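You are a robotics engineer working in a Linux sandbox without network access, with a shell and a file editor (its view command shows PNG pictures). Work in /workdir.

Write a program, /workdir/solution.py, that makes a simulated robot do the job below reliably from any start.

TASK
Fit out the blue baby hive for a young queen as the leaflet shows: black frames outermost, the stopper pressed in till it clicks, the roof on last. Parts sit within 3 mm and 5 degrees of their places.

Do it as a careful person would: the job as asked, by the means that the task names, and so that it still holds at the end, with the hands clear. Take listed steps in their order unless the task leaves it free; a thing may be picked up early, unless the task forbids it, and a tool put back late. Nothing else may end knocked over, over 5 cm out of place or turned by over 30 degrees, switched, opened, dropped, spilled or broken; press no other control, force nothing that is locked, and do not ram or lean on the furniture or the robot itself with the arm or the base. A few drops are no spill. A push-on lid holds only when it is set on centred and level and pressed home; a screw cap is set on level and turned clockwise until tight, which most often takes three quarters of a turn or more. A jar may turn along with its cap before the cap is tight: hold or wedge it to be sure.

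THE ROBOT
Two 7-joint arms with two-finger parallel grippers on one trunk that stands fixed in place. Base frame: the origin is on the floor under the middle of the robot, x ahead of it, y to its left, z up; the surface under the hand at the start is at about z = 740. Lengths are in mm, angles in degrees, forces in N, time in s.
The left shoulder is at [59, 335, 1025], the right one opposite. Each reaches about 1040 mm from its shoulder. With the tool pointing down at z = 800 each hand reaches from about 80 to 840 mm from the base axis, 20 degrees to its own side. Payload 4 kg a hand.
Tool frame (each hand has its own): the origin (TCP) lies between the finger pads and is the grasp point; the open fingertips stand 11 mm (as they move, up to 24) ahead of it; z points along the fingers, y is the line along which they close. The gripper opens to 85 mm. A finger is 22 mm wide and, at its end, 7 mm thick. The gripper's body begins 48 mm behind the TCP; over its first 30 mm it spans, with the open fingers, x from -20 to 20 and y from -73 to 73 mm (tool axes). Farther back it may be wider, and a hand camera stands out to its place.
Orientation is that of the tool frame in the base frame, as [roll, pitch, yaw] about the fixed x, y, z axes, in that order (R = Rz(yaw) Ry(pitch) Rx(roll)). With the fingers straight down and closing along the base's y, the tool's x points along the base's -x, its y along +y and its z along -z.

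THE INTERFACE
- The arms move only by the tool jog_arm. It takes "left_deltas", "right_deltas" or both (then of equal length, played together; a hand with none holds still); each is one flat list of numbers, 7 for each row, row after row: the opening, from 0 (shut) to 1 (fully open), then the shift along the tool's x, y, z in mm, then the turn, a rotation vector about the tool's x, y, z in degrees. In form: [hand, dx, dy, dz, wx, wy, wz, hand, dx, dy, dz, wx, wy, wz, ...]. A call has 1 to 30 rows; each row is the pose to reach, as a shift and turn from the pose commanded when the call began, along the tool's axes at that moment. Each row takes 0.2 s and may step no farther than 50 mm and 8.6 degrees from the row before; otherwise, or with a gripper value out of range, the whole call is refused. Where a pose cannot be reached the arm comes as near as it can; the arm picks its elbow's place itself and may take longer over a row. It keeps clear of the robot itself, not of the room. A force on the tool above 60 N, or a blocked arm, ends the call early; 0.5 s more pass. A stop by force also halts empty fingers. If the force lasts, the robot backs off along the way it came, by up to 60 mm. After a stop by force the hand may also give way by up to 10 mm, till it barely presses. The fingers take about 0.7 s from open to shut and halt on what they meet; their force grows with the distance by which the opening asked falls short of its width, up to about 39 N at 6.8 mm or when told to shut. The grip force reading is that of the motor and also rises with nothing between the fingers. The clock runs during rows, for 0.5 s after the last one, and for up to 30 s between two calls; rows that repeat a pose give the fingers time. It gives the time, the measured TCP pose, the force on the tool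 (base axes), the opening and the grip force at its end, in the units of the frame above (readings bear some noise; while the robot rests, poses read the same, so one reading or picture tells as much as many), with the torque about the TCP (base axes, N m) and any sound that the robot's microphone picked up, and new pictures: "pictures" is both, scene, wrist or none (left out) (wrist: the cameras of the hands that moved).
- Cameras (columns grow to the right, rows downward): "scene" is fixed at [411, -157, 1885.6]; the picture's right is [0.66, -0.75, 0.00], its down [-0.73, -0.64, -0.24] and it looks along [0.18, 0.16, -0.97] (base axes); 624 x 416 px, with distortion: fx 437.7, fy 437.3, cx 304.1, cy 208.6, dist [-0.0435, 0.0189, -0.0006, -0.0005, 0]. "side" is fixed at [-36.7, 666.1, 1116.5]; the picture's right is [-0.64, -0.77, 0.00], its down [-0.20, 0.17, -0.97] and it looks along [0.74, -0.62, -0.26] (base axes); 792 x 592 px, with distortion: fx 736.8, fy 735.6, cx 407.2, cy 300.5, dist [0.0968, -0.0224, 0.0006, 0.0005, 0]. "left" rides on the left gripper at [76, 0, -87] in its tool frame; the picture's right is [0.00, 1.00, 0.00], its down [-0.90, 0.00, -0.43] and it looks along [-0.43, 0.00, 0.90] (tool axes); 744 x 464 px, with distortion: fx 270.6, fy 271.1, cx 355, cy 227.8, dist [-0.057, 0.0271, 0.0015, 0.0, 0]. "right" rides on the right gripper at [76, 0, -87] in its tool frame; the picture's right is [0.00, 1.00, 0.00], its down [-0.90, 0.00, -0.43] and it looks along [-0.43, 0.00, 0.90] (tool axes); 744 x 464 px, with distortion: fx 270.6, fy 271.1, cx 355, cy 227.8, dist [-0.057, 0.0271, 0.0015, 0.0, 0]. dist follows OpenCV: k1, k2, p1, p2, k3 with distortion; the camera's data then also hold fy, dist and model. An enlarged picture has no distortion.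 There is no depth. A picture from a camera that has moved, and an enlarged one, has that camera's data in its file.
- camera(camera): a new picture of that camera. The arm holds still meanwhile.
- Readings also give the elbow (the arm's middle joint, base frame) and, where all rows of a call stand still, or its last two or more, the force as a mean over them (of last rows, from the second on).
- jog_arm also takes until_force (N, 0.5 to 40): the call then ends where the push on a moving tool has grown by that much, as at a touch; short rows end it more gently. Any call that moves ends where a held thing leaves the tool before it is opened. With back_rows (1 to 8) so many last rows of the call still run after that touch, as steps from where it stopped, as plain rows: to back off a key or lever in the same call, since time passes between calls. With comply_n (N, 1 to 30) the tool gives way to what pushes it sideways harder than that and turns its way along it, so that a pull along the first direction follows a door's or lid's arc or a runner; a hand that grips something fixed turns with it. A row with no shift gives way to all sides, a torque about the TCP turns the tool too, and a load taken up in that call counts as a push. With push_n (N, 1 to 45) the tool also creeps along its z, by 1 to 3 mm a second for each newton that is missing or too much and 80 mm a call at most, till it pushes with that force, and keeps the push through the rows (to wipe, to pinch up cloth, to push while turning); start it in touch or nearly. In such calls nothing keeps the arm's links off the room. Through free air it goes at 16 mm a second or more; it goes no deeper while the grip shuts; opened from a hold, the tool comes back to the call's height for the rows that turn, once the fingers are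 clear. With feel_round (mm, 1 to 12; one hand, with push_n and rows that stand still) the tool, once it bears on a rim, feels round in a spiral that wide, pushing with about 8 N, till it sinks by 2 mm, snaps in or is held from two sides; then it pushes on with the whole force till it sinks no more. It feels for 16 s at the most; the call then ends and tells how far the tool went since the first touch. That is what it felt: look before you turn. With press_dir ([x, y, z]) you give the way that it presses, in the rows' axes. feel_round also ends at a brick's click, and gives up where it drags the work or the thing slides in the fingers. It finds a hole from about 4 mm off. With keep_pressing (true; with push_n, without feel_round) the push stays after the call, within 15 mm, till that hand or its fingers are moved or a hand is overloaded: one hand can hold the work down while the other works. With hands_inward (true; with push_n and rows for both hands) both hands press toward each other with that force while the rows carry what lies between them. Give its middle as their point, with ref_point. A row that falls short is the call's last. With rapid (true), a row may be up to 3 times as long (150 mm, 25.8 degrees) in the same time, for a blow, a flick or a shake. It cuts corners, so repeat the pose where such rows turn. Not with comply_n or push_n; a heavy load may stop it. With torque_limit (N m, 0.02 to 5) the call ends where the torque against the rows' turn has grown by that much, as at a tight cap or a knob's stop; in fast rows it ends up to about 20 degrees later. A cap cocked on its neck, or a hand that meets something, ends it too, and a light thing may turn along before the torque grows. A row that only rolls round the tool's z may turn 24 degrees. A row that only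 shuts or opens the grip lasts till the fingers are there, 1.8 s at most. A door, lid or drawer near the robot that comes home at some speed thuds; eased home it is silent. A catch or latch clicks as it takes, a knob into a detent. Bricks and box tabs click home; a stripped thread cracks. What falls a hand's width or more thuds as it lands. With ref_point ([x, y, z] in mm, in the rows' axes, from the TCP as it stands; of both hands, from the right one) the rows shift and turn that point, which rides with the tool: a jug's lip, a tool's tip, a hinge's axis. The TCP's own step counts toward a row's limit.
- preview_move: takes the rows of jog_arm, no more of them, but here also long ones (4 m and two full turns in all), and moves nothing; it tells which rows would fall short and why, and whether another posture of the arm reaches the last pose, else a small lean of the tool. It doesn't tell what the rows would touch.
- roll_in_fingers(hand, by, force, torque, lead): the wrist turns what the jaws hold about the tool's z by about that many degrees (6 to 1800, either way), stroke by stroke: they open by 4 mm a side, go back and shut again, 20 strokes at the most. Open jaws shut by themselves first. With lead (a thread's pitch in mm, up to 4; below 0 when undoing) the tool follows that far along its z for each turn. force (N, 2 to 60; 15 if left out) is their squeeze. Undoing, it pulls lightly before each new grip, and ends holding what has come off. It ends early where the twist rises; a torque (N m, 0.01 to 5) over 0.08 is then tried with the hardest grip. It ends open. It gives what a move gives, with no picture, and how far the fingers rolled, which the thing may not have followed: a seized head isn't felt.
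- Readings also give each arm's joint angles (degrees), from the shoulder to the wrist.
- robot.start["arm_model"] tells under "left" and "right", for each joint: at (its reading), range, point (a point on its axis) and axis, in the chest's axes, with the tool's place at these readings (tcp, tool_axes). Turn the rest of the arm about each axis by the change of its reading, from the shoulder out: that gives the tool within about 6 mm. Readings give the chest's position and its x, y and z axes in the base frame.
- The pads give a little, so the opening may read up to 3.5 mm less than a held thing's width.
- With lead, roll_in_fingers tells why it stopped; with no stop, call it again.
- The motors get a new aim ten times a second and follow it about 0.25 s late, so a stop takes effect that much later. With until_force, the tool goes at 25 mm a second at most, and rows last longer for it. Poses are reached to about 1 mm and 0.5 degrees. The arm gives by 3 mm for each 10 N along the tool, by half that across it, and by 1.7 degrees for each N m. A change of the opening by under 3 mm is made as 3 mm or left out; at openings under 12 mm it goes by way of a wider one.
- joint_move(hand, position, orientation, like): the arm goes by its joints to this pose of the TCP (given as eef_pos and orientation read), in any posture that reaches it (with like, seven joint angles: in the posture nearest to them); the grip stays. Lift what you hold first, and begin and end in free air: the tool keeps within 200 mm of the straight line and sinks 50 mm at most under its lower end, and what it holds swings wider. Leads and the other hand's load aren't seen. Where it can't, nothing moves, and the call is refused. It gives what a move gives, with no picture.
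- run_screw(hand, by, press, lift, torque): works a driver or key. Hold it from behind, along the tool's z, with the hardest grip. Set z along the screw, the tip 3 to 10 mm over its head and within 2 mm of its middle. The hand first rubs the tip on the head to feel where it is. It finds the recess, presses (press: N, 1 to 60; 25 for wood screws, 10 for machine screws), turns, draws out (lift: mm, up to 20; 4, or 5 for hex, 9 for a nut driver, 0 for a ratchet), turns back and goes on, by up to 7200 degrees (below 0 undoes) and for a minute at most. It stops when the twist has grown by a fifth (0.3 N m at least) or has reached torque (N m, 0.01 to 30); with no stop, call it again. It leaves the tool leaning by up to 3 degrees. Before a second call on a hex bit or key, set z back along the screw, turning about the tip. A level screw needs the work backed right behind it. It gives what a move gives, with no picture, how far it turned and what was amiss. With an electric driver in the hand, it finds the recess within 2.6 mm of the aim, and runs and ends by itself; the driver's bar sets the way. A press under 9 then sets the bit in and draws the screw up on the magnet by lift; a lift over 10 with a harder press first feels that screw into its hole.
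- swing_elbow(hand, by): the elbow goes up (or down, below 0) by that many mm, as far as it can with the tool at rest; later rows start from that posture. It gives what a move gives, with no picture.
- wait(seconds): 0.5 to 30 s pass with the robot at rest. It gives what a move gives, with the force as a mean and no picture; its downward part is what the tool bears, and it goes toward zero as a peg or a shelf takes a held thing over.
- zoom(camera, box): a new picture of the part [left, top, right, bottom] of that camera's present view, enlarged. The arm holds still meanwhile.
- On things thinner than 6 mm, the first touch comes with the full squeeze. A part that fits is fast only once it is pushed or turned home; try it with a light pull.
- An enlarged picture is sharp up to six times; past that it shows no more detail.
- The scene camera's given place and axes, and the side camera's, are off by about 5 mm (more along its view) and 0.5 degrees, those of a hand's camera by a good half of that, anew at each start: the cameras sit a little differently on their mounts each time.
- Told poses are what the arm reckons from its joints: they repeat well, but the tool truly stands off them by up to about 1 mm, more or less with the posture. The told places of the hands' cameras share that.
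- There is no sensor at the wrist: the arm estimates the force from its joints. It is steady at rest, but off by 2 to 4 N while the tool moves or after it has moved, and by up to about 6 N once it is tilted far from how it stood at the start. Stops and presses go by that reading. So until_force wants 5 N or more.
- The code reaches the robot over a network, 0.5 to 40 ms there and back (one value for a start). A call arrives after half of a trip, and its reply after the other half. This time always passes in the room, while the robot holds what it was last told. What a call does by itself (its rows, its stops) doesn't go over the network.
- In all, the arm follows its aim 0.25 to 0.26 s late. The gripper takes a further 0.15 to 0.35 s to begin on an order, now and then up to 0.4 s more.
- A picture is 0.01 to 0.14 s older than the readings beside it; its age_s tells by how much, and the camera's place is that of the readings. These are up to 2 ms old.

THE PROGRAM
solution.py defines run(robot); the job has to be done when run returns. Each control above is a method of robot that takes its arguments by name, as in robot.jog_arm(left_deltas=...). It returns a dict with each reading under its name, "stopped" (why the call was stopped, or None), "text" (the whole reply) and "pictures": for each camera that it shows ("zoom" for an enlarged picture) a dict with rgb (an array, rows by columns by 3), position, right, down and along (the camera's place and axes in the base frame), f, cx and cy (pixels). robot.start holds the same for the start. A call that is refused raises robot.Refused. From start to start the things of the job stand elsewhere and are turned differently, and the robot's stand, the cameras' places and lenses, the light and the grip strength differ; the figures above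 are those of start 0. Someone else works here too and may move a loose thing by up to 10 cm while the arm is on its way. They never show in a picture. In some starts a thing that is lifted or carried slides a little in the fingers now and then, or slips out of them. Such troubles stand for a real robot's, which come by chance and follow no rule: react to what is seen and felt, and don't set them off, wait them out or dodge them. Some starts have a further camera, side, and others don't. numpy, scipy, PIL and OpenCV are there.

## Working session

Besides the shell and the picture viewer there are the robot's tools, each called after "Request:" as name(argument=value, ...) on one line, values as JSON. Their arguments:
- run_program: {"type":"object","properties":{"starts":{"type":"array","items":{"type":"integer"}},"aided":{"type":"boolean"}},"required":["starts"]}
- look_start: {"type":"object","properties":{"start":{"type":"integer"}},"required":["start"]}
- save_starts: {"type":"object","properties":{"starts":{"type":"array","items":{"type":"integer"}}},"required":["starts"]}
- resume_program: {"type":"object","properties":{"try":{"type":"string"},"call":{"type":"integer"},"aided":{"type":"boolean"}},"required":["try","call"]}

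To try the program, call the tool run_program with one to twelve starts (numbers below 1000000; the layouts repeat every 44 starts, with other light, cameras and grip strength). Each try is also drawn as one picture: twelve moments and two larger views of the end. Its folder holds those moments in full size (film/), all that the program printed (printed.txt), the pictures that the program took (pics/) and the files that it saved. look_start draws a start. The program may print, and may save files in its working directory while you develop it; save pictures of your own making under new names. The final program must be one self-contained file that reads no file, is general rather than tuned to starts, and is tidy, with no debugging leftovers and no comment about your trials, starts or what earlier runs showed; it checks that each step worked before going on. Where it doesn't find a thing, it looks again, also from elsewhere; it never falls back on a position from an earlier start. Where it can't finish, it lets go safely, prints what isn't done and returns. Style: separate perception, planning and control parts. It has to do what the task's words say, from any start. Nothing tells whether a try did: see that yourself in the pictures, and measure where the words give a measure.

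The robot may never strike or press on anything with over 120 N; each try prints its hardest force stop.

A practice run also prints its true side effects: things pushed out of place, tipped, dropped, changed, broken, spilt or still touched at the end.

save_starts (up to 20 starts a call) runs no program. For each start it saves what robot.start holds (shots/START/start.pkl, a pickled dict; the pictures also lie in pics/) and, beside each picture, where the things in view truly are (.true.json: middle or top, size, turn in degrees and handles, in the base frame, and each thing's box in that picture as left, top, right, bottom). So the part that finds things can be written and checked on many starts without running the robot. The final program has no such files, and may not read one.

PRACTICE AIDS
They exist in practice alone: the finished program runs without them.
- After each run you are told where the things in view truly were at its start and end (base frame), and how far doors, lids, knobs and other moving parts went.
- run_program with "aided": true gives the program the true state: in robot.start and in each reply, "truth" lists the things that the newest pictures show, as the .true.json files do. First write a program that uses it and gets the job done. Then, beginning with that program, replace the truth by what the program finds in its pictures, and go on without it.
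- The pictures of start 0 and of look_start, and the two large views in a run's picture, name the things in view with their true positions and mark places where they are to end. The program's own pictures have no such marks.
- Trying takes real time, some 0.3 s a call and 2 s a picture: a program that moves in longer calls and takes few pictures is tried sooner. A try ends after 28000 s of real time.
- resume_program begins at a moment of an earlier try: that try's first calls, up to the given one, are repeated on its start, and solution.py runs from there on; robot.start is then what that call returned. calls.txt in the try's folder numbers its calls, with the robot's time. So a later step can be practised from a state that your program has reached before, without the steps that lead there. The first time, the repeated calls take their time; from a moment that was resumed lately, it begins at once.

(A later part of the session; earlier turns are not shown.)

Request:
run_program(starts=[32,34,35,36,37,39,40,41,42,43])

```text
start 32: the program ran to its end; ended at 863 s after 532 calls; force stops 0; side effects: none; picture: runs/048_start32/film.png
truly, at the start (base frame, mm): baby hive middle [698.0, -18.0, 797.0], turned -87.0 degrees; queen excluder middle [612.0, 342.0, 796.0], turned -89.0 degrees; feeder middle [611.0, 410.0, 796.0], turned -89.0 degrees; fondant block middle [654.0, 189.0, 784.0], turned -89.0 degrees; entrance slide middle [646.0, 271.0, 774.0], turned -89.0 degrees; fondant block middle [584.0, 188.0, 784.0], turned -89.0 degrees; vent slide middle [576.0, 270.0, 774.0], turned -89.0 degrees; foundation frame middle [770.0, 351.0, 800.0], turned -89.0 degrees; comb frame middle [769.0, 401.0, 800.0], turned -89.0 degrees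; comb frame middle [771.0, 251.0, 800.0], turned -89.0 degrees; comb frame middle [772.0, 201.0, 800.0], turned -89.0 degrees; foundation frame middle [771.0, 301.0, 800.0], turned -89.0 degrees; inner cover middle [594.0, -309.0, 759.0], turned -90.0 degrees; hive roof middle [752.0, -333.0, 777.0], turned -90.0 degrees; feed hole stopper middle [594.0, -460.0, 757.0], turned -90.0 degrees; roof board middle [682.0, -334.0, 744.0], turned -90.0 degrees
truly, at the end (base frame, mm): baby hive middle [699.0, -18.0, 797.0], turned -87.0 degrees; queen excluder middle [714.0, -91.0, 798.0], turned -87.0 degrees; feeder middle [715.0, -117.0, 798.0], turned -87.0 degrees; fondant block middle [693.0, -119.0, 790.0], turned -86.0 degrees; entrance slide middle [630.0, 39.0, 779.0], turned -87.0 degrees; fondant block middle [738.0, -115.0, 790.0], turned -87.0 degrees; vent slide middle [636.0, -80.0, 779.0], turned -87.0 degrees; foundation frame middle [705.0, 78.0, 804.0], turned -87.0 degrees; comb frame middle [710.0, -30.0, 804.0], turned -87.0 degrees; comb frame middle [706.0, 41.0, 804.0], turned -87.0 degrees; comb frame middle [709.0, 6.0, 804.0], turned -87.0 degrees; foundation frame middle [713.0, -66.0, 804.0], turned -87.0 degrees; inner cover middle [710.0, -17.0, 858.0], turned -87.0 degrees; hive roof middle [710.0, -19.0, 872.0], turned -87.0 degrees; feed hole stopper middle [715.0, -111.0, 857.0], turned -94.0 degrees
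Done: the hive is fitted out.

start 34: the program ran to its end; ended at 974 s after 589 calls; force stops 0; side effects: none; picture: runs/048_start34/film.png
truly, at the start (base frame, mm): baby hive middle [801.0, -6.0, 797.0], turned -90.0 degrees; queen excluder middle [588.0, 327.0, 796.0], turned -86.0 degrees; feeder middle [583.0, 395.0, 796.0], turned -86.0 degrees; fondant block middle [639.0, 177.0, 784.0], turned -86.0 degrees; entrance slide middle [626.0, 258.0, 774.0], turned -86.0 degrees; fondant block middle [569.0, 172.0, 784.0], turned -86.0 degrees; vent slide middle [557.0, 253.0, 774.0], turned -86.0 degrees; foundation frame middle [745.0, 345.0, 800.0], turned -86.0 degrees; comb frame middle [742.0, 395.0, 800.0], turned -86.0 degrees; comb frame middle [753.0, 245.0, 800.0], turned -86.0 degrees; comb frame middle [756.0, 195.0, 800.0], turned -86.0 degrees; foundation frame middle [749.0, 295.0, 800.0], turned -86.0 degrees; inner cover middle [586.0, -319.0, 759.0], turned -84.0 degrees; hive roof middle [746.0, -329.0, 777.0], turned -84.0 degrees; feed hole stopper middle [601.0, -470.0, 757.0], turned -84.0 degrees; comb board middle [671.0, 289.0, 787.0], turned -86.0 degrees
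truly, at the end (base frame, mm): baby hive middle [762.0, -4.0, 797.0], turned -105.0 degrees; queen excluder middle [755.0, -78.0, 798.0], turned -104.0 degrees; feeder middle [748.0, -104.0, 798.0], turned -104.0 degrees; fondant block middle [728.0, -98.0, 790.0], turned -104.0 degrees; entrance slide middle [713.0, 70.0, 779.0], turned -105.0 degrees; fondant block middle [770.0, -110.0, 790.0], turned -103.0 degrees; vent slide middle [684.0, -45.0, 779.0], turned -105.0 degrees; foundation frame middle [760.0, -53.0, 804.0], turned -105.0 degrees; comb frame middle [787.0, 50.0, 804.0], turned -104.0 degrees; comb frame middle [779.0, 16.0, 804.0], turned -104.0 degrees; comb frame middle [769.0, -19.0, 804.0], turned -104.0 degrees; foundation frame middle [796.0, 85.0, 804.0], turned -104.0 degrees; inner cover middle [773.0, -7.0, 858.0], turned -104.0 degrees; hive roof middle [773.0, -7.0, 872.0], turned 76.0 degrees; feed hole stopper middle [750.0, -98.0, 857.0], turned -82.0 degrees; roof board middle [676.0, -336.0, 744.0], turned -84.0 degrees
Done: the hive is fitted out.

start 35: the program ran to its end; ended at 999 s after 586 calls; force stops 0; side effects: none; picture: runs/048_start35/film.png
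truly, at the start (base frame, mm): baby hive middle [715.0, -4.0, 797.0], turned -89.0 degrees; queen excluder middle [599.0, 347.0, 796.0], turned -92.0 degrees; feeder middle [601.0, 415.0, 796.0], turned -92.0 degrees; fondant block middle [632.0, 191.0, 784.0], turned -92.0 degrees; entrance slide middle [629.0, 274.0, 774.0], turned -92.0 degrees; fondant block middle [562.0, 194.0, 784.0], turned -92.0 degrees; vent slide middle [559.0, 276.0, 774.0], turned -92.0 degrees; foundation frame middle [757.0, 346.0, 800.0], turned -92.0 degrees; comb frame middle [759.0, 396.0, 800.0], turned -92.0 degrees; comb frame middle [753.0, 247.0, 800.0], turned -92.0 degrees; comb frame middle [751.0, 197.0, 800.0], turned -92.0 degrees; foundation frame middle [755.0, 296.0, 800.0], turned -92.0 degrees; inner cover middle [599.0, -307.0, 759.0], turned -86.0 degrees; hive roof middle [758.0, -321.0, 777.0], turned -86.0 degrees; feed hole stopper middle [609.0, -458.0, 757.0], turned -86.0 degrees; comb board middle [677.0, 300.0, 787.0], turned -92.0 degrees
truly, at the end (base frame, mm): baby hive middle [732.0, -8.0, 797.0], turned -84.0 degrees; queen excluder middle [751.0, -80.0, 798.0], turned -84.0 degrees; feeder middle [753.0, -105.0, 798.0], turned -83.0 degrees; fondant block middle [730.0, -109.0, 790.0], turned -84.0 degrees; entrance slide middle [660.0, 44.0, 779.0], turned -84.0 degrees; fondant block middle [776.0, -101.0, 790.0], turned -83.0 degrees; vent slide middle [673.0, -74.0, 779.0], turned -84.0 degrees; foundation frame middle [731.0, 88.0, 804.0], turned -84.0 degrees; comb frame middle [740.0, 17.0, 804.0], turned -84.0 degrees; comb frame middle [736.0, 52.0, 804.0], turned -84.0 degrees; comb frame middle [744.0, -19.0, 804.0], turned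 -84.0 degrees; foundation frame middle [748.0, -55.0, 804.0], turned -83.0 degrees; inner cover middle [743.0, -6.0, 858.0], turned -84.0 degrees; hive roof middle [742.0, -6.0, 872.0], turned 96.0 degrees; feed hole stopper middle [753.0, -99.0, 857.0], turned -87.0 degrees
Done: the hive is fitted out.

start 36: the program ran to its end; ended at 922 s after 560 calls; force stops 0; side effects: none; picture: runs/048_start36/film.png
truly, at the start (base frame, mm): baby hive middle [771.0, -22.0, 797.0], turned -97.0 degrees; queen excluder middle [605.0, 327.0, 796.0], turned -89.0 degrees; feeder middle [604.0, 396.0, 796.0], turned -89.0 degrees; fondant block middle [647.0, 174.0, 784.0], turned -89.0 degrees; entrance slide middle [639.0, 256.0, 774.0], turned -89.0 degrees; fondant block middle [577.0, 173.0, 784.0], turned -89.0 degrees; vent slide middle [569.0, 255.0, 774.0], turned -89.0 degrees; foundation frame middle [763.0, 336.0, 800.0], turned -89.0 degrees; comb frame middle [762.0, 386.0, 800.0], turned -89.0 degrees; comb frame middle [764.0, 236.0, 800.0], turned -89.0 degrees; comb frame middle [765.0, 186.0, 800.0], turned -89.0 degrees; foundation frame middle [763.0, 286.0, 800.0], turned -89.0 degrees; inner cover middle [583.0, -317.0, 759.0], turned -89.0 degrees; hive roof middle [741.0, -340.0, 777.0], turned -89.0 degrees; feed hole stopper middle [584.0, -468.0, 757.0], turned -89.0 degrees; comb board middle [685.0, 285.0, 787.0], turned -89.0 degrees
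truly, at the end (base frame, mm): baby hive middle [732.0, -24.0, 797.0], turned -88.0 degrees; queen excluder middle [747.0, -98.0, 798.0], turned -87.0 degrees; feeder middle [748.0, -123.0, 798.0], turned -88.0 degrees; fondant block middle [726.0, -124.0, 790.0], turned -88.0 degrees; entrance slide middle [664.0, 32.0, 779.0], turned -88.0 degrees; fondant block middle [771.0, -121.0, 790.0], turned -88.0 degrees; vent slide middle [669.0, -86.0, 779.0], turned -88.0 degrees; foundation frame middle [739.0, 71.0, 804.0], turned -88.0 degrees; comb frame middle [742.0, -1.0, 804.0], turned -88.0 degrees; comb frame middle [741.0, 35.0, 804.0], turned -88.0 degrees; comb frame middle [744.0, -37.0, 804.0], turned -88.0 degrees; foundation frame middle [746.0, -73.0, 804.0], turned -88.0 degrees; inner cover middle [743.0, -24.0, 858.0], turned -88.0 degrees; hive roof middle [744.0, -24.0, 872.0], turned -87.0 degrees; feed hole stopper middle [747.0, -118.0, 857.0], turned -89.0 degrees; roof board middle [671.0, -341.0, 744.0], turned -89.0 degrees
Done: the hive is fitted out.

start 37: the program ran to its end; ended at 869 s after 542 calls; force stops 0; side effects: none; picture: runs/048_start37/film.png
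truly, at the start (base frame, mm): baby hive middle [670.0, 6.0, 797.0], turned -87.0 degrees; queen excluder middle [586.0, 342.0, 796.0], turned -91.0 degrees; feeder middle [587.0, 410.0, 796.0], turned -91.0 degrees; fondant block middle [623.0, 188.0, 784.0], turned -91.0 degrees; entrance slide middle [618.0, 270.0, 774.0], turned -91.0 degrees; fondant block middle [553.0, 189.0, 784.0], turned -91.0 degrees; vent slide middle [548.0, 271.0, 774.0], turned -91.0 degrees; foundation frame middle [744.0, 346.0, 800.0], turned -91.0 degrees; comb frame middle [745.0, 396.0, 800.0], turned -91.0 degrees; comb frame middle [742.0, 246.0, 800.0], turned -91.0 degrees; comb frame middle [742.0, 196.0, 800.0], turned -91.0 degrees; foundation frame middle [743.0, 296.0, 800.0], turned -91.0 degrees; inner cover middle [596.0, -340.0, 759.0], turned -89.0 degrees; hive roof middle [755.0, -361.0, 777.0], turned -89.0 degrees; feed hole stopper middle [600.0, -491.0, 757.0], turned -89.0 degrees
truly, at the end (base frame, mm): baby hive middle [670.0, 6.0, 797.0], turned -87.0 degrees; queen excluder middle [686.0, -67.0, 798.0], turned -87.0 degrees; feeder middle [687.0, -91.0, 798.0], turned -87.0 degrees; fondant block middle [666.0, -92.0, 790.0], turned -87.0 degrees; entrance slide middle [601.0, 61.0, 779.0], turned -87.0 degrees; fondant block middle [708.0, -91.0, 790.0], turned -87.0 degrees; vent slide middle [608.0, -57.0, 779.0], turned -87.0 degrees; foundation frame middle [684.0, -42.0, 804.0], turned -87.0 degrees; comb frame middle [680.0, 29.0, 804.0], turned -87.0 degrees; comb frame middle [678.0, 65.0, 804.0], turned -87.0 degrees; comb frame middle [682.0, -7.0, 804.0], turned -86.0 degrees; foundation frame middle [675.0, 102.0, 804.0], turned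 -87.0 degrees; inner cover middle [681.0, 6.0, 858.0], turned -87.0 degrees; hive roof middle [682.0, 6.0, 872.0], turned -87.0 degrees; feed hole stopper middle [686.0, -88.0, 857.0], turned -91.0 degrees; comb board middle [665.0, 297.0, 787.0], turned -91.0 degrees
Done: the hive is fitted out.

start 39: the program ran to its end; ended at 1316 s after 731 calls; force stops 0; side effects: none; picture: runs/048_start39/film.png
truly, at the start (base frame, mm): baby hive middle [670.0, -27.0, 797.0], turned -114.0 degrees; queen excluder middle [607.0, 332.0, 796.0], turned -92.0 degrees; feeder middle [610.0, 400.0, 796.0], turned -92.0 degrees; fondant block middle [641.0, 176.0, 784.0], turned -92.0 degrees; entrance slide middle [638.0, 259.0, 774.0], turned -92.0 degrees; fondant block middle [571.0, 179.0, 784.0], turned -92.0 degrees; vent slide middle [568.0, 262.0, 774.0], turned -92.0 degrees; foundation frame middle [766.0, 331.0, 800.0], turned -92.0 degrees; comb frame middle [768.0, 381.0, 800.0], turned -92.0 degrees; comb frame middle [761.0, 231.0, 800.0], turned -92.0 degrees; comb frame middle [759.0, 181.0, 800.0], turned -92.0 degrees; foundation frame middle [763.0, 281.0, 800.0], turned -92.0 degrees; inner cover middle [594.0, -343.0, 759.0], turned -85.0 degrees; hive roof middle [754.0, -354.0, 777.0], turned -85.0 degrees; feed hole stopper middle [608.0, -494.0, 757.0], turned -85.0 degrees; comb board middle [686.0, 285.0, 787.0], turned -92.0 degrees
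truly, at the end (base frame, mm): baby hive middle [671.0, -30.0, 797.0], turned -105.0 degrees; queen excluder middle [662.0, -105.0, 798.0], turned -105.0 degrees; feeder middle [656.0, -128.0, 798.0], turned -106.0 degrees; fondant block middle [635.0, -123.0, 790.0], turned -105.0 degrees; entrance slide middle [623.0, 45.0, 779.0], turned -105.0 degrees; fondant block middle [675.0, -134.0, 790.0], turned -106.0 degrees; vent slide middle [591.0, -69.0, 779.0], turned -105.0 degrees; foundation frame middle [668.0, -80.0, 804.0], turned -105.0 degrees; comb frame middle [687.0, -11.0, 804.0], turned -105.0 degrees; comb frame middle [696.0, 24.0, 804.0], turned -106.0 degrees; comb frame middle [678.0, -46.0, 804.0], turned -105.0 degrees; foundation frame middle [706.0, 59.0, 804.0], turned -105.0 degrees; inner cover middle [681.0, -33.0, 858.0], turned -106.0 degrees; hive roof middle [680.0, -33.0, 872.0], turned -106.0 degrees; feed hole stopper middle [655.0, -124.0, 857.0], turned -83.0 degrees; roof board middle [684.0, -360.0, 744.0], turned -85.0 degrees
the comb frame slipped out of the fingers
the entrance slide slipped out of the fingers
Done: the hive is fitted out.

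start 40: the program ran to its end; ended at 994 s after 598 calls; force stops 0; side effects: none; picture: runs/048_start40/film.png
truly, at the start (base frame, mm): baby hive middle [701.0, -28.0, 797.0], turned -103.0 degrees; queen excluder middle [592.0, 325.0, 796.0], turned -89.0 degrees; feeder middle [591.0, 394.0, 796.0], turned -89.0 degrees; fondant block middle [634.0, 172.0, 784.0], turned -89.0 degrees; entrance slide middle [626.0, 254.0, 774.0], turned -89.0 degrees; fondant block middle [564.0, 171.0, 784.0], turned -89.0 degrees; vent slide middle [556.0, 253.0, 774.0], turned -89.0 degrees; foundation frame middle [750.0, 334.0, 800.0], turned -89.0 degrees; comb frame middle [749.0, 384.0, 800.0], turned -89.0 degrees; comb frame middle [751.0, 234.0, 800.0], turned -89.0 degrees; comb frame middle [752.0, 184.0, 800.0], turned -89.0 degrees; foundation frame middle [751.0, 284.0, 800.0], turned -89.0 degrees; inner cover middle [601.0, -308.0, 759.0], turned -93.0 degrees; hive roof middle [757.0, -342.0, 777.0], turned -93.0 degrees; feed hole stopper middle [593.0, -459.0, 757.0], turned -93.0 degrees
truly, at the end (base frame, mm): baby hive middle [679.0, -13.0, 797.0], turned -102.0 degrees; queen excluder middle [673.0, -88.0, 798.0], turned -102.0 degrees; feeder middle [669.0, -112.0, 798.0], turned -101.0 degrees; fondant block middle [648.0, -107.0, 790.0], turned -105.0 degrees; entrance slide middle [627.0, 60.0, 779.0], turned -102.0 degrees; fondant block middle [692.0, -117.0, 790.0], turned -101.0 degrees; vent slide middle [602.0, -57.0, 779.0], turned -102.0 degrees; foundation frame middle [711.0, 77.0, 804.0], turned -103.0 degrees; comb frame middle [702.0, 43.0, 804.0], turned -102.0 degrees; comb frame middle [695.0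, 7.0, 804.0], turned -102.0 degrees; comb frame middle [688.0, -28.0, 804.0], turned -102.0 degrees; foundation frame middle [680.0, -63.0, 804.0], turned -103.0 degrees; inner cover middle [690.0, -16.0, 858.0], turned -103.0 degrees; hive roof middle [690.0, -16.0, 872.0], turned -102.0 degrees; feed hole stopper middle [669.0, -107.0, 857.0], turned -101.0 degrees
the roof slipped out of the fingers
Done: the hive is fitted out.

start 41: the program ran to its end; ended at 890 s after 544 calls; force stops 0; side effects: none; picture: runs/048_start41/film.png
truly, at the start (base frame, mm): baby hive middle [710.0, -49.0, 797.0], turned -87.0 degrees; queen excluder middle [601.0, 345.0, 796.0], turned -90.0 degrees; feeder middle [601.0, 413.0, 796.0], turned -90.0 degrees; fondant block middle [642.0, 191.0, 784.0], turned -90.0 degrees; entrance slide middle [635.0, 273.0, 774.0], turned -90.0 degrees; fondant block middle [572.0, 191.0, 784.0], turned -90.0 degrees; vent slide middle [565.0, 273.0, 774.0], turned -90.0 degrees; foundation frame middle [759.0, 352.0, 800.0], turned -90.0 degrees; comb frame middle [759.0, 402.0, 800.0], turned -90.0 degrees; comb frame middle [759.0, 252.0, 800.0], turned -90.0 degrees; comb frame middle [760.0, 202.0, 800.0], turned -90.0 degrees; foundation frame middle [759.0, 302.0, 800.0], turned -90.0 degrees; inner cover middle [585.0, -341.0, 759.0], turned -84.0 degrees; hive roof middle [745.0, -351.0, 777.0], turned -84.0 degrees; feed hole stopper middle [600.0, -491.0, 757.0], turned -84.0 degrees; comb board middle [681.0, 301.0, 787.0], turned -90.0 degrees
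truly, at the end (base frame, mm): baby hive middle [702.0, -48.0, 797.0], turned -90.0 degrees; queen excluder middle [713.0, -122.0, 798.0], turned -90.0 degrees; feeder middle [713.0, -148.0, 798.0], turned -91.0 degrees; fondant block middle [693.0, -146.0, 790.0], turned -90.0 degrees; entrance slide middle [636.0, 11.0, 779.0], turned -90.0 degrees; fondant block middle [737.0, -149.0, 790.0], turned -90.0 degrees; vent slide middle [637.0, -108.0, 779.0], turned -90.0 degrees; foundation frame middle [713.0, 47.0, 804.0], turned -90.0 degrees; comb frame middle [712.0, -61.0, 804.0], turned -90.0 degrees; comb frame middle [714.0, -26.0, 804.0], turned -90.0 degrees; comb frame middle [713.0, 11.0, 804.0], turned -90.0 degrees; foundation frame middle [714.0, -97.0, 804.0], turned -90.0 degrees; inner cover middle [713.0, -48.0, 858.0], turned -90.0 degrees; hive roof middle [713.0, -49.0, 872.0], turned -90.0 degrees; feed hole stopper middle [713.0, -142.0, 857.0], turned -93.0 degrees; roof board middle [675.0, -357.0, 744.0], turned -84.0 degrees
Done: the hive is fitted out.

start 42: the program ran to its end; ended at 1103 s after 670 calls; force stops 0; side effects: none; picture: runs/048_start42/film.png
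truly, at the start (base frame, mm): baby hive middle [714.0, -17.0, 797.0], turned -98.0 degrees; queen excluder middle [609.0, 342.0, 796.0], turned -92.0 degrees; feeder middle [611.0, 410.0, 796.0], turned -92.0 degrees; fondant block middle [644.0, 187.0, 784.0], turned -92.0 degrees; entrance slide middle [640.0, 269.0, 774.0], turned -92.0 degrees; fondant block middle [574.0, 189.0, 784.0], turned -92.0 degrees; vent slide middle [570.0, 272.0, 774.0], turned -92.0 degrees; foundation frame middle [767.0, 343.0, 800.0], turned -92.0 degrees; comb frame middle [769.0, 393.0, 800.0], turned -92.0 degrees; comb frame middle [764.0, 243.0, 800.0], turned -92.0 degrees; comb frame middle [762.0, 193.0, 800.0], turned -92.0 degrees; foundation frame middle [765.0, 293.0, 800.0], turned -92.0 degrees; inner cover middle [597.0, -309.0, 759.0], turned -89.0 degrees; hive roof middle [755.0, -331.0, 777.0], turned -89.0 degrees; feed hole stopper middle [600.0, -460.0, 757.0], turned -89.0 degrees; comb board middle [687.0, 296.0, 787.0], turned -92.0 degrees
truly, at the end (base frame, mm): baby hive middle [625.0, 16.0, 797.0], turned -102.0 degrees; queen excluder middle [621.0, -58.0, 798.0], turned -102.0 degrees; feeder middle [616.0, -84.0, 798.0], turned -102.0 degrees; fondant block middle [596.0, -80.0, 790.0], turned -102.0 degrees; entrance slide middle [573.0, 88.0, 779.0], turned -102.0 degrees; fondant block middle [638.0, -87.0, 790.0], turned -101.0 degrees; vent slide middle [548.0, -28.0, 779.0], turned -102.0 degrees; foundation frame middle [656.0, 107.0, 804.0], turned -102.0 degrees; comb frame middle [641.0, 36.0, 804.0], turned -102.0 degrees; comb frame middle [648.0, 72.0, 804.0], turned -102.0 degrees; comb frame middle [633.0, 1.0, 804.0],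 turned -102.0 degrees; foundation frame middle [626.0, -33.0, 804.0], turned -102.0 degrees; inner cover middle [635.0, 14.0, 858.0], turned -102.0 degrees; hive roof middle [636.0, 14.0, 872.0], turned -102.0 degrees; feed hole stopper middle [616.0, -78.0, 857.0], turned -100.0 degrees
the black frame slipped out of the fingers
Done: the hive is fitted out.

start 43: the program ran to its end; ended at 958 s after 580 calls; force stops 0; side effects: none; picture: runs/048_start43/film.png
truly, at the start (base frame, mm): baby hive middle [739.0, -42.0, 797.0], turned -103.0 degrees; queen excluder middle [601.0, 328.0, 796.0], turned -89.0 degrees; feeder middle [600.0, 396.0, 796.0], turned -89.0 degrees; fondant block middle [644.0, 175.0, 784.0], turned -89.0 degrees; entrance slide middle [636.0, 257.0, 774.0], turned -89.0 degrees; fondant block middle [574.0, 174.0, 784.0], turned -89.0 degrees; vent slide middle [566.0, 256.0, 774.0], turned -89.0 degrees; foundation frame middle [759.0, 337.0, 800.0], turned -89.0 degrees; comb frame middle [759.0, 387.0, 800.0], turned -89.0 degrees; comb frame middle [761.0, 237.0, 800.0], turned -89.0 degrees; comb frame middle [761.0, 187.0, 800.0], turned -89.0 degrees; foundation frame middle [760.0, 287.0, 800.0], turned -89.0 degrees; inner cover middle [593.0, -330.0, 759.0], turned -88.0 degrees; hive roof middle [752.0, -349.0, 777.0], turned -88.0 degrees; feed hole stopper middle [599.0, -480.0, 757.0], turned -88.0 degrees; comb board middle [682.0, 285.0, 787.0], turned -89.0 degrees
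truly, at the end (base frame, mm): baby hive middle [700.0, -45.0, 797.0], turned -90.0 degrees; queen excluder middle [710.0, -119.0, 798.0], turned -90.0 degrees; feeder middle [711.0, -145.0, 798.0], turned -91.0 degrees; fondant block middle [687.0, -144.0, 790.0], turned -91.0 degrees; entrance slide middle [635.0, 15.0, 779.0], turned -90.0 degrees; fondant block middle [732.0, -144.0, 790.0], turned -91.0 degrees; vent slide middle [634.0, -104.0, 779.0], turned -90.0 degrees; foundation frame middle [713.0, 50.0, 804.0], turned -90.0 degrees; comb frame middle [711.0, -58.0, 804.0], turned -90.0 degrees; comb frame middle [712.0, 14.0, 804.0], turned -91.0 degrees; comb frame middle [711.0, -22.0, 804.0], turned -91.0 degrees; foundation frame middle [711.0, -94.0, 804.0], turned -91.0 degrees; inner cover middle [712.0, -45.0, 858.0], turned -91.0 degrees; hive roof middle [712.0, -44.0, 872.0], turned -91.0 degrees; feed hole stopper middle [711.0, -139.0, 857.0], turned -80.0 degrees; roof board middle [682.0, -351.0, 744.0], turned -88.0 degrees
Done: the hive is fitted out.
```

```bash
cd /workdir && cat > /tmp/end048.txt <<'EOF'
s32 :: baby hive middle [699.0, -18.0, 797.0], turned -87.0 degrees; queen excluder middle [714.0, -91.0, 798.0], turned -87.0 degrees; feeder middle [715.0, -117.0, 798.0], turned -87.0 degrees; fondant block middle [693.0, -119.0, 790.0], turned -86.0 degrees; entrance slide middle [630.0, 39.0, 779.0], turned -87.0 degrees; fondant block middle [738.0, -115.0, 790.0], turned -87.0 degrees; vent slide middle [636.0, -80.0, 779.0], turned -87.0 degrees; foundation frame middle [705.0, 78.0, 804.0], turned -87.0 degrees; comb frame middle [710.0, -30.0, 804.0], turned -87.0 degrees; comb frame middle [706.0, 41.0, 804.0], turned -87.0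 degrees; comb frame middle [709.0, 6.0, 804.0], turned -87.0 degrees; foundation frame middle [713.0, -66.0, 804.0], turned -87.0 degrees; inner cover middle [710.0, -17.0, 858.0], turned -87.0 degrees; hive roof middle [710.0, -19.0, 872.0], turned -87.0 degrees; feed hole stopper middle [715.0, -111.0, 857.0], turned -94.0 degrees
s34 :: baby hive middle [762.0, -4.0, 797.0], turned -105.0 degrees; queen excluder middle [755.0, -78.0, 798.0], turned -104.0 degrees; feeder middle [748.0, -104.0, 798.0], turned -104.0 degrees; fondant block middle [728.0, -98.0, 790.0], turned -104.0 degrees; entrance slide middle [713.0, 70.0, 779.0], turned -105.0 degrees; fondant block middle [770.0, -110.0, 790.0], turned -103.0 degrees; vent slide middle [684.0, -45.0, 779.0], turned -105.0 degrees; foundation frame middle [760.0, -53.0, 804.0], turned -105.0 degrees; comb frame middle [787.0, 50.0, 804.0], turned -104.0 degrees; comb frame middle [779.0, 16.0, 804.0], turned -104.0 degrees; comb frame middle [769.0, -19.0, 804.0], turned -104.0 degrees; foundation frame middle [796.0, 85.0, 804.0], turned -104.0 degrees; inner cover middle [773.0, -7.0, 858.0], turned -104.0 degrees; hive roof middle [773.0, -7.0, 872.0], turned 76.0 degrees; feed hole stopper middle [750.0, -98.0, 857.0], turned -82.0 degrees
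s35 :: baby hive middle [732.0, -8.0, 797.0], turned -84.0 degrees; queen excluder middle [751.0, -80.0, 798.0], turned -84.0 degrees; feeder middle [753.0, -105.0, 798.0], turned -83.0 degrees; fondant block middle [730.0, -109.0, 790.0], turned -84.0 degrees; entrance slide middle [660.0, 44.0, 779.0], turned -84.0 degrees; fondant block middle [776.0, -101.0, 790.0], turned -83.0 degrees; vent slide middle [673.0, -74.0, 779.0], turned -84.0 degrees; foundation frame middle [731.0, 88.0, 804.0], turned -84.0 degrees; comb frame middle [740.0, 17.0, 804.0], turned -84.0 degrees; comb frame middle [736.0, 52.0, 804.0], turned -84.0 degrees; comb frame middle [744.0, -19.0, 804.0], turned -84.0 degrees; foundation frame middle [748.0, -55.0, 804.0], turned -83.0 degrees; inner cover middle [743.0, -6.0, 858.0], turned -84.0 degrees; hive roof middle [742.0, -6.0, 872.0], turned 96.0 degrees; feed hole stopper middle [753.0, -99.0, 857.0], turned -87.0 degrees
s36 :: baby hive middle [732.0, -24.0, 797.0], turned -88.0 degrees; queen excluder middle [747.0, -98.0, 798.0], turned -87.0 degrees; feeder middle [748.0, -123.0, 798.0], turned -88.0 degrees; fondant block middle [726.0, -124.0, 790.0], turned -88.0 degrees; entrance slide middle [664.0, 32.0, 779.0], turned -88.0 degrees; fondant block middle [771.0, -121.0, 790.0], turned -88.0 degrees; vent slide middle [669.0, -86.0, 779.0], turned -88.0 degrees; foundation frame middle [739.0, 71.0, 804.0], turned -88.0 degrees; comb frame middle [742.0, -1.0, 804.0], turned -88.0 degrees; comb frame middle [741.0, 35.0, 804.0], turned -88.0 degrees; comb frame middle [744.0, -37.0, 804.0], turned -88.0 degrees; foundation frame middle [746.0, -73.0, 804.0], turned -88.0 degrees; inner cover middle [743.0, -24.0, 858.0], turned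 -88.0 degrees; hive roof middle [744.0, -24.0, 872.0], turned -87.0 degrees; feed hole stopper middle [747.0, -118.0, 857.0], turned -89.0 degrees
s37 :: baby hive middle [670.0, 6.0, 797.0], turned -87.0 degrees; queen excluder middle [686.0, -67.0, 798.0], turned -87.0 degrees; feeder middle [687.0, -91.0, 798.0], turned -87.0 degrees; fondant block middle [666.0, -92.0, 790.0], turned -87.0 degrees; entrance slide middle [601.0, 61.0, 779.0], turned -87.0 degrees; fondant block middle [708.0, -91.0, 790.0], turned -87.0 degrees; vent slide middle [608.0, -57.0, 779.0], turned -87.0 degrees; foundation frame middle [684.0, -42.0, 804.0], turned -87.0 degrees; comb frame middle [680.0, 29.0, 804.0], turned -87.0 degrees; comb frame middle [678.0, 65.0, 804.0], turned -87.0 degrees; comb frame middle [682.0, -7.0, 804.0], turned -86.0 degrees; foundation frame middle [675.0, 102.0, 804.0], turned -87.0 degrees; inner cover middle [681.0, 6.0, 858.0], turned -87.0 degrees; hive roof middle [682.0, 6.0, 872.0], turned -87.0 degrees; feed hole stopper middle [686.0, -88.0, 857.0], turned -91.0 degrees
s39 :: baby hive middle [671.0, -30.0, 797.0], turned -105.0 degrees; queen excluder middle [662.0, -105.0, 798.0], turned -105.0 degrees; feeder middle [656.0, -128.0, 798.0], turned -106.0 degrees; fondant block middle [635.0, -123.0, 790.0], turned -105.0 degrees; entrance slide middle [623.0, 45.0, 779.0], turned -105.0 degrees; fondant block middle [675.0, -134.0, 790.0], turned -106.0 degrees; vent slide middle [591.0, -69.0, 779.0], turned -105.0 degrees; foundation frame middle [668.0, -80.0, 804.0], turned -105.0 degrees; comb frame middle [687.0, -11.0, 804.0], turned -105.0 degrees; comb frame middle [696.0, 24.0, 804.0], turned -106.0 degrees; comb frame middle [678.0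, -46.0, 804.0], turned -105.0 degrees; foundation frame middle [706.0, 59.0, 804.0], turned -105.0 degrees; inner cover middle [681.0, -33.0, 858.0], turned -106.0 degrees; hive roof middle [680.0, -33.0, 872.0], turned -106.0 degrees; feed hole stopper middle [655.0, -124.0, 857.0], turned -83.0 degrees
s40 :: baby hive middle [679.0, -13.0, 797.0], turned -102.0 degrees; queen excluder middle [673.0, -88.0, 798.0], turned -102.0 degrees; feeder middle [669.0, -112.0, 798.0], turned -101.0 degrees; fondant block middle [648.0, -107.0, 790.0], turned -105.0 degrees; entrance slide middle [627.0, 60.0, 779.0], turned -102.0 degrees; fondant block middle [692.0, -117.0, 790.0], turned -101.0 degrees; vent slide middle [602.0, -57.0, 779.0], turned -102.0 degrees; foundation frame middle [711.0, 77.0, 804.0], turned -103.0 degrees; comb frame middle [702.0, 43.0, 804.0], turned -102.0 degrees; comb frame middle [695.0, 7.0, 804.0], turned -102.0 degrees; comb frame middle [688.0, -28.0, 804.0], turned -102.0 degrees; foundation frame middle [680.0, -63.0, 804.0], turned -103.0 degrees; inner cover middle [690.0, -16.0, 858.0], turned -103.0 degrees; hive roof middle [690.0, -16.0, 872.0], turned -102.0 degrees; feed hole stopper middle [669.0, -107.0, 857.0], turned -101.0 degrees
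s41 :: baby hive middle [702.0, -48.0, 797.0], turned -90.0 degrees; queen excluder middle [713.0, -122.0, 798.0], turned -90.0 degrees; feeder middle [713.0, -148.0, 798.0], turned -91.0 degrees; fondant block middle [693.0, -146.0, 790.0], turned -90.0 degrees; entrance slide middle [636.0, 11.0, 779.0], turned -90.0 degrees; fondant block middle [737.0, -149.0, 790.0], turned -90.0 degrees; vent slide middle [637.0, -108.0, 779.0], turned -90.0 degrees; foundation frame middle [713.0, 47.0, 804.0], turned -90.0 degrees; comb frame middle [712.0, -61.0, 804.0], turned -90.0 degrees; comb frame middle [714.0, -26.0, 804.0], turned -90.0 degrees; comb frame middle [713.0, 11.0, 804.0], turned -90.0 degrees; foundation frame middle [714.0, -97.0, 804.0], turned -90.0 degrees; inner cover middle [713.0, -48.0, 858.0], turned -90.0 degrees; hive roof middle [713.0, -49.0, 872.0], turned -90.0 degrees; feed hole stopper middle [713.0, -142.0, 857.0], turned -93.0 degrees
s42 :: baby hive middle [625.0, 16.0, 797.0], turned -102.0 degrees; queen excluder middle [621.0, -58.0, 798.0], turned -102.0 degrees; feeder middle [616.0, -84.0, 798.0], turned -102.0 degrees; fondant block middle [596.0, -80.0, 790.0], turned -102.0 degrees; entrance slide middle [573.0, 88.0, 779.0], turned -102.0 degrees; fondant block middle [638.0, -87.0, 790.0], turned -101.0 degrees; vent slide middle [548.0, -28.0, 779.0], turned -102.0 degrees; foundation frame middle [656.0, 107.0, 804.0], turned -102.0 degrees; comb frame middle [641.0, 36.0, 804.0], turned -102.0 degrees; comb frame middle [648.0, 72.0, 804.0], turned -102.0 degrees; comb frame middle [633.0, 1.0, 804.0], turned -102.0 degrees; foundation frame middle [626.0, -33.0, 804.0], turned -102.0 degrees; inner cover middle [635.0, 14.0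, 858.0], turned -102.0 degrees; hive roof middle [636.0, 14.0, 872.0], turned -102.0 degrees; feed hole stopper middle [616.0, -78.0, 857.0], turned -100.0 degrees
s43 :: baby hive middle [700.0, -45.0, 797.0], turned -90.0 degrees; queen excluder middle [710.0, -119.0, 798.0], turned -90.0 degrees; feeder middle [711.0, -145.0, 798.0], turned -91.0 degrees; fondant block middle [687.0, -144.0, 790.0], turned -91.0 degrees; entrance slide middle [635.0, 15.0, 779.0], turned -90.0 degrees; fondant block middle [732.0, -144.0, 790.0], turned -91.0 degrees; vent slide middle [634.0, -104.0, 779.0], turned -90.0 degrees; foundation frame middle [713.0, 50.0, 804.0], turned -90.0 degrees; comb frame middle [711.0, -58.0, 804.0], turned -90.0 degrees; comb frame middle [712.0, 14.0, 804.0], turned -91.0 degrees; comb frame middle [711.0, -22.0, 804.0], turned -91.0 degrees; foundation frame middle [711.0, -94.0, 804.0], turned -91.0 degrees; inner cover middle [712.0, -45.0, 858.0], turned -91.0 degrees; hive roof middle [712.0, -44.0, 872.0], turned -91.0 degrees; feed hole stopper middle [711.0, -139.0, 857.0], turned -80.0 degrees
EOF
python3 dev/err.py - < /tmp/end048.txt; cmp solution.py dev/final_b.py && echo same; ls runs/048_start42; head -12 runs/048_start42/calls.txt | cut -c1-250; grep -c . runs/048_start42/calls.txt; for s in 32 34 35 36 37 39 40 41 42 43; do echo $s $(grep -ci "thud" runs/048_start$s/calls.txt) $(grep -ci "click\|snap" runs/048_start$s/calls.txt); done
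```

```text
s32 :: 14 parts; worst entrance 1.6 [-1.5 -0.5  0. ] | hive 1.6 [ 1.6 -0.1  0. ] | fondant 1.2 [ 1.  -0.3  0.5] | angle max 1.0 tilt 0
s34 :: 14 parts; worst fondant 1.8 [1.1 1.3 0.5] | fondant 1.7 [0.  1.6 0.5] | foundation 1.3 [-1.1 -0.7 -0.3] | angle max 1.5 tilt 0
s35 :: 14 parts; worst fondant 2.3 [-2.2  0.5  0.5] | fondant 2.2 [ 0.7 -2.1  0.5] | foundation 1.6 [-0.5 -1.5 -0.3] | angle max 0.7 tilt 0
s36 :: 14 parts; worst fondant 2.0 [-0.9  1.7  0.5] | hive 1.1 [0.5 1.  0. ] | foundation 1.1 [ 0.6  0.8 -0.3] | angle max 0.5 tilt 0
s37 :: 14 parts; worst fondant 2.3 [-1.9  1.2  0.5] | feeder 1.7 [-1.7  0.2  0. ] | hive 1.2 [0.7 1.  0. ] | angle max 0.6 tilt 0
s39 :: 14 parts; worst feed 1.6 [ 0.9 -1.3  0.5] | hive 1.6 [ 0.5 -1.5  0. ] | fondant 1.5 [-0.4 -1.4  0.5] | angle max 0.5 tilt 0
s40 :: 14 parts; worst fondant 1.9 [-0.6  1.7  0.5] | entrance 1.6 [-1.4 -0.9  0. ] | foundation 1.3 [ 0.3  1.3 -0.3] | angle max 2.8 tilt 0
s41 :: 14 parts; worst fondant 2.3 [1.7 1.5 0.5] | fondant 2.2 [-1.5  1.5  0.5] | comb 1.6 [ 1.1  1.1 -0.3] | angle max 1.3 tilt 0
s42 :: 14 parts; worst fondant 2.0 [0.4 1.9 0.5] | fondant 1.4 [-1.2  0.4  0.5] | vent 1.3 [-0.4 -1.2  0. ] | angle max 0.6 tilt 0
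s43 :: 14 parts; worst hive 1.5 [-1.1  1.   0. ] | fondant 1.3 [-0.4 -1.1  0.5] | foundation 1.2 [-0.1  1.2 -0.3] | angle max 0.5 tilt 0
same
calls.txt
film
film.png
pics
printed.txt
solution.py
1 10.7 s joint_move
2 20.9 s joint_move
3 24.9 s jog_arm
4 25.8 s jog_arm
5 25.8 s zoom
6 27.9 s jog_arm
7 28.8 s jog_arm
8 28.8 s zoom
9 40.2 s jog_arm
10 41.1 s jog_arm
11 41.1 s zoom
12 44.2 s jog_arm
668
32 0 0
34 0 0
35 0 0
36 0 0
37 0 0
39 0 0
40 0 0
41 0 0
42 0 0
43 0 0
```

View /workdir/runs/048_start42/film.png

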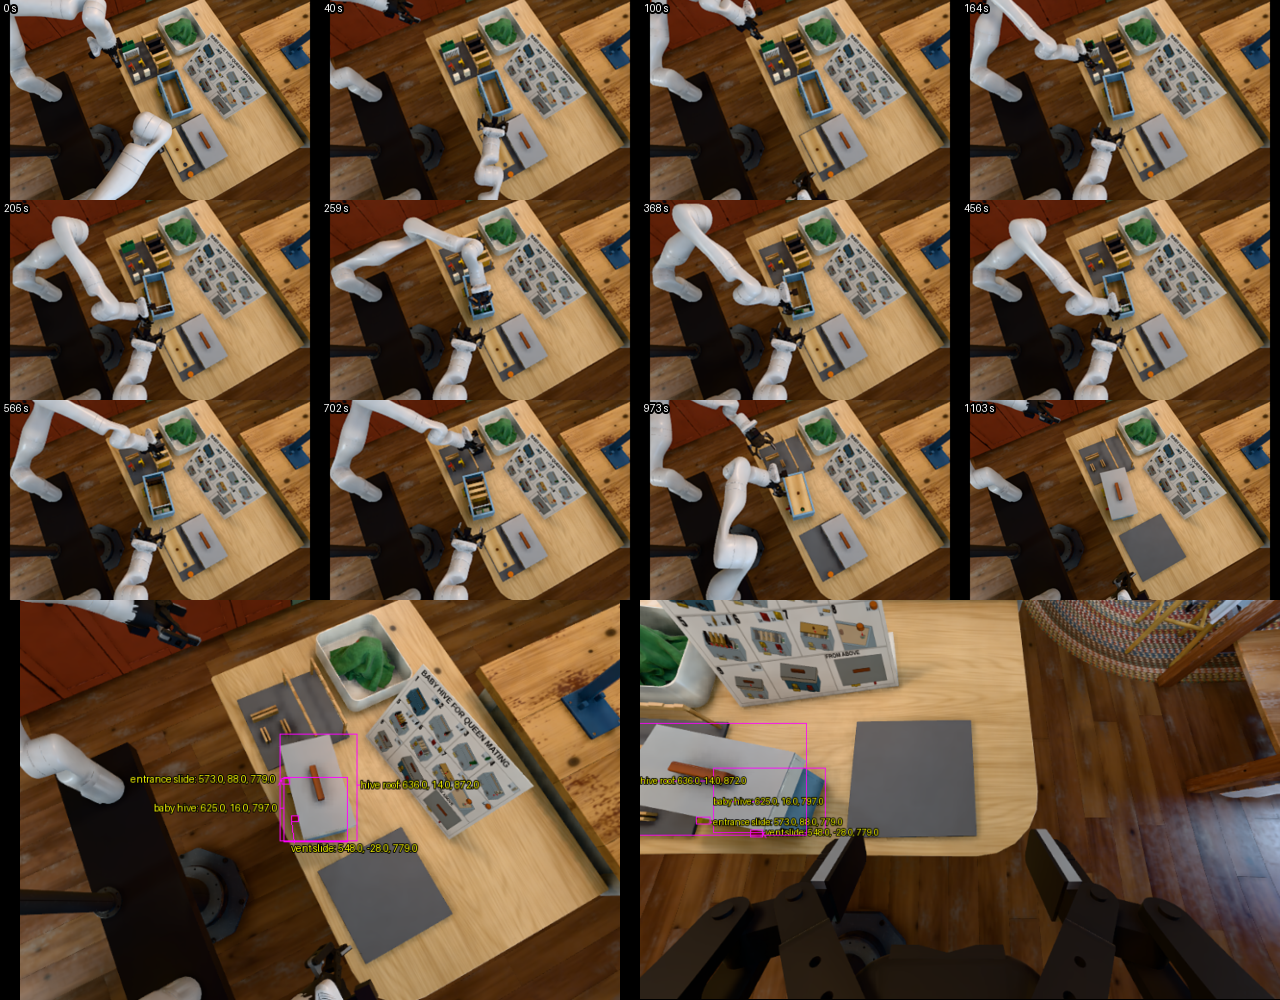

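View /workdir/runs/048_start39/film.png

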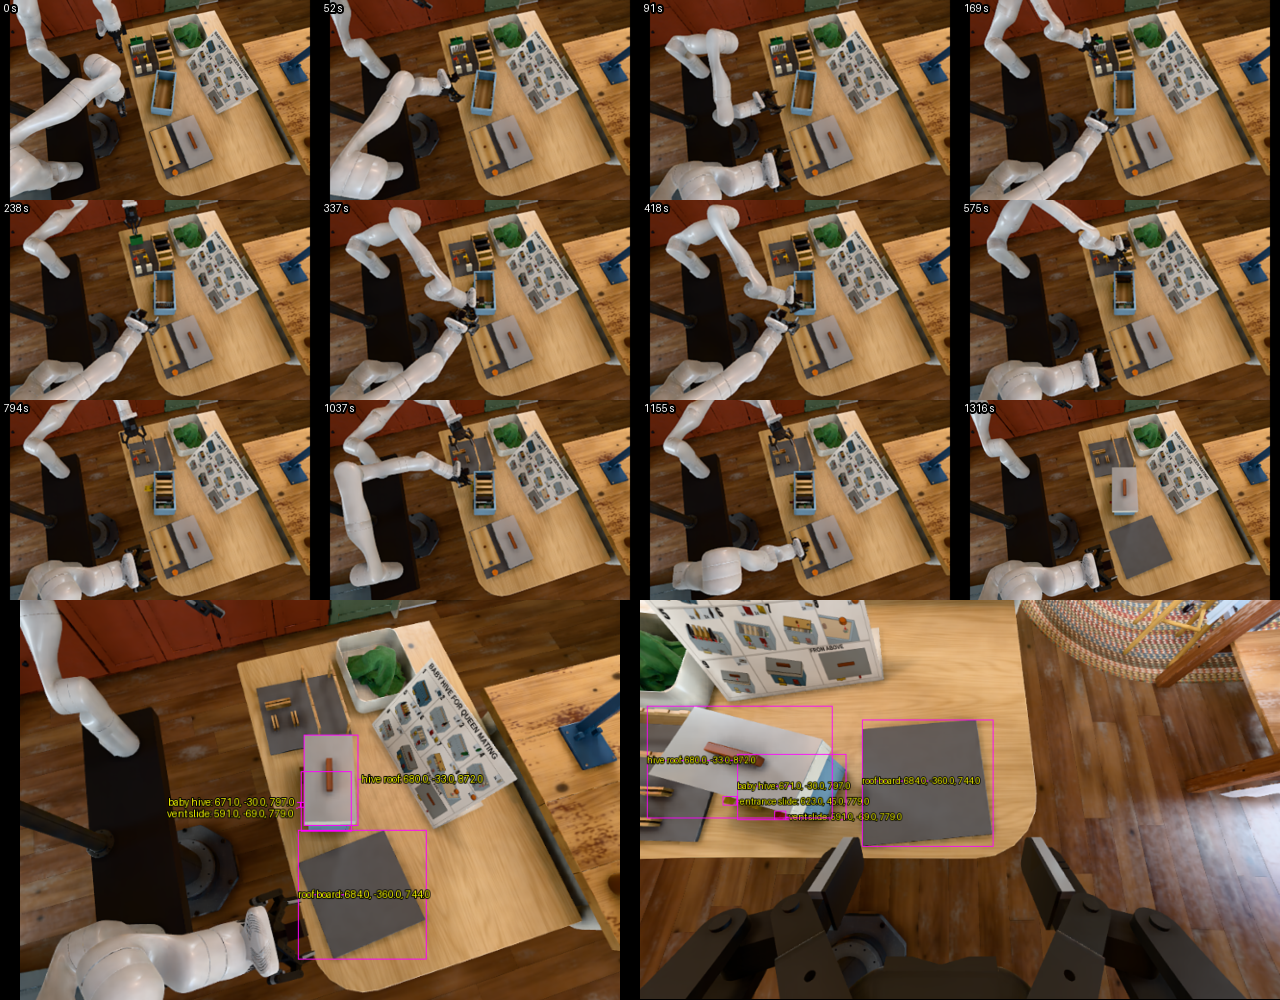

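```bash
cd /workdir && awk '$2>120 && $2<300' runs/048_start42/calls.txt | tr '\n' ';'; echo; ls runs/048_start42/pics | head -100 | tr '\n' ' '; ls runs/048_start42/film; cat runs/048_start42/printed.txt
```

```text
47 129.4 s jog_arm;48 130.3 s jog_arm;49 135.1 s jog_arm;50 136.0 s jog_arm;51 136.0 s zoom;52 138.5 s jog_arm;53 139.4 s jog_arm;54 139.4 s zoom;55 141.6 s jog_arm;56 142.5 s jog_arm;57 142.5 s zoom;58 154.0 s jog_arm;59 154.9 s jog_arm;60 159.2 s jog_arm;61 160.1 s jog_arm;62 160.1 s zoom;63 160.2 s zoom;64 163.7 s jog_arm;65 164.6 s jog_arm;66 164.6 s zoom;67 166.4 s jog_arm;68 167.3 s jog_arm;69 167.3 s zoom;70 169.6 s jog_arm;71 172.0 s jog_arm;72 173.5 s jog_arm;73 175.6 s jog_arm;74 182.1 s jog_arm;75 183.0 s jog_arm;76 183.0 s zoom;77 183.0 s zoom;78 184.6 s jog_arm;79 186.3 s jog_arm;80 186.3 s zoom;81 186.3 s zoom;82 187.9 s jog_arm;83 194.1 s jog_arm;84 195.6 s jog_arm;85 197.7 s jog_arm;86 200.3 s jog_arm;87 202.0 s jog_arm;88 202.9 s jog_arm;89 202.9 s zoom;90 204.6 s jog_arm;91 205.5 s jog_arm;92 205.5 s zoom;93 205.5 s zoom;94 210.6 s jog_arm;95 219.0 s joint_move;96 220.7 s jog_arm;97 220.7 s zoom;98 222.5 s jog_arm;99 223.4 s jog_arm;100 223.4 s zoom;101 225.7 s jog_arm;102 228.0 s jog_arm;103 229.7 s jog_arm;104 231.6 s jog_arm;105 238.1 s jog_arm;106 239.6 s jog_arm;107 240.5 s jog_arm;108 240.5 s zoom;109 240.5 s zoom;110 242.1 s jog_arm;111 243.7 s jog_arm;112 243.7 s zoom;113 243.8 s zoom;114 245.3 s jog_arm;115 248.5 s jog_arm;116 248.5 s zoom;117 248.5 s zoom;118 250.1 s jog_arm;119 250.1 s zoom;120 250.1 s zoom;121 251.8 s jog_arm;122 255.6 s jog_arm;123 257.1 s jog_arm;124 259.2 s jog_arm;125 261.1 s jog_arm;126 262.8 s jog_arm;127 263.7 s jog_arm;128 263.7 s zoom;129 265.5 s jog_arm;130 266.4 s jog_arm;131 266.4 s zoom;132 266.4 s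 zoom;133 271.0 s jog_arm;134 279.1 s joint_move;135 280.8 s jog_arm;136 280.8 s zoom;137 282.6 s jog_arm;138 283.5 s jog_arm;139 283.5 s zoom;140 285.5 s jog_arm;141 288.7 s jog_arm;142 290.2 s jog_arm;143 291.2 s wait;144 292.2 s wait;145 293.9 s jog_arm;146 295.6 s jog_arm;147 296.6 s wait;148 297.6 s wait;149 299.1 s jog_arm;
000_left.json 000_left.png 000_right.json 000_right.png 000_scene.json 000_scene.png 000_side.json 000_side.png 007_zoom.json 007_zoom.png 011_zoom.json 011_zoom.png 015_zoom.json 015_zoom.png 018_zoom.json 018_zoom.png 022_zoom.json 022_zoom.png 025_zoom.json 025_zoom.png 029_zoom.json 029_zoom.png 032_zoom.json 032_zoom.png 039_zoom.json 039_zoom.png 042_zoom.json 042_zoom.png 046_zoom.json 046_zoom.png 049_zoom.json 049_zoom.png 053_zoom.json 053_zoom.png 056_zoom.json 056_zoom.png 062_zoom.json 062_zoom.png 066_zoom.json 066_zoom.png 069_zoom.json 069_zoom.png 075_zoom.json 075_zoom.png 076_zoom.json 076_zoom.png 080_zoom.json 080_zoom.png 083_zoom.json 083_zoom.png 092_zoom.json 092_zoom.png 093_zoom.json 093_zoom.png 096_zoom.json 096_zoom.png 097_zoom.json 097_zoom.png 106_zoom.json 106_zoom.png 110_zoom.json 110_zoom.png 111_zoom.json 111_zoom.png 116_zoom.json 116_zoom.png 119_zoom.json 119_zoom.png 128_zoom.json 128_zoom.png 129_zoom.json 129_zoom.png 132_zoom.json 132_zoom.png 133_zoom.json 133_zoom.png 137_zoom.json 137_zoom.png 138_zoom.json 138_zoom.png 140_zoom.json 140_zoom.png 141_zoom.json 141_zoom.png 150_zoom.json 150_zoom.png 153_zoom.json 153_zoom.png 154_zoom.json 154_zoom.png 159_zoom.json 159_zoom.png 162_zoom.json 162_zoom.png 181_zoom.json 181_zoom.png 182_zoom.json 182_zoom.png 185_zoom.json 185_zoom.png 00_0s.png
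01_40s.png
02_100s.png
03_164s.png
04_205s.png
05_259s.png
06_368s.png
07_456s.png
08_566s.png
09_702s.png
10_973s.png
11_1103s.png
the black frame slipped out of the fingers
Done: the hive is fitted out.
```

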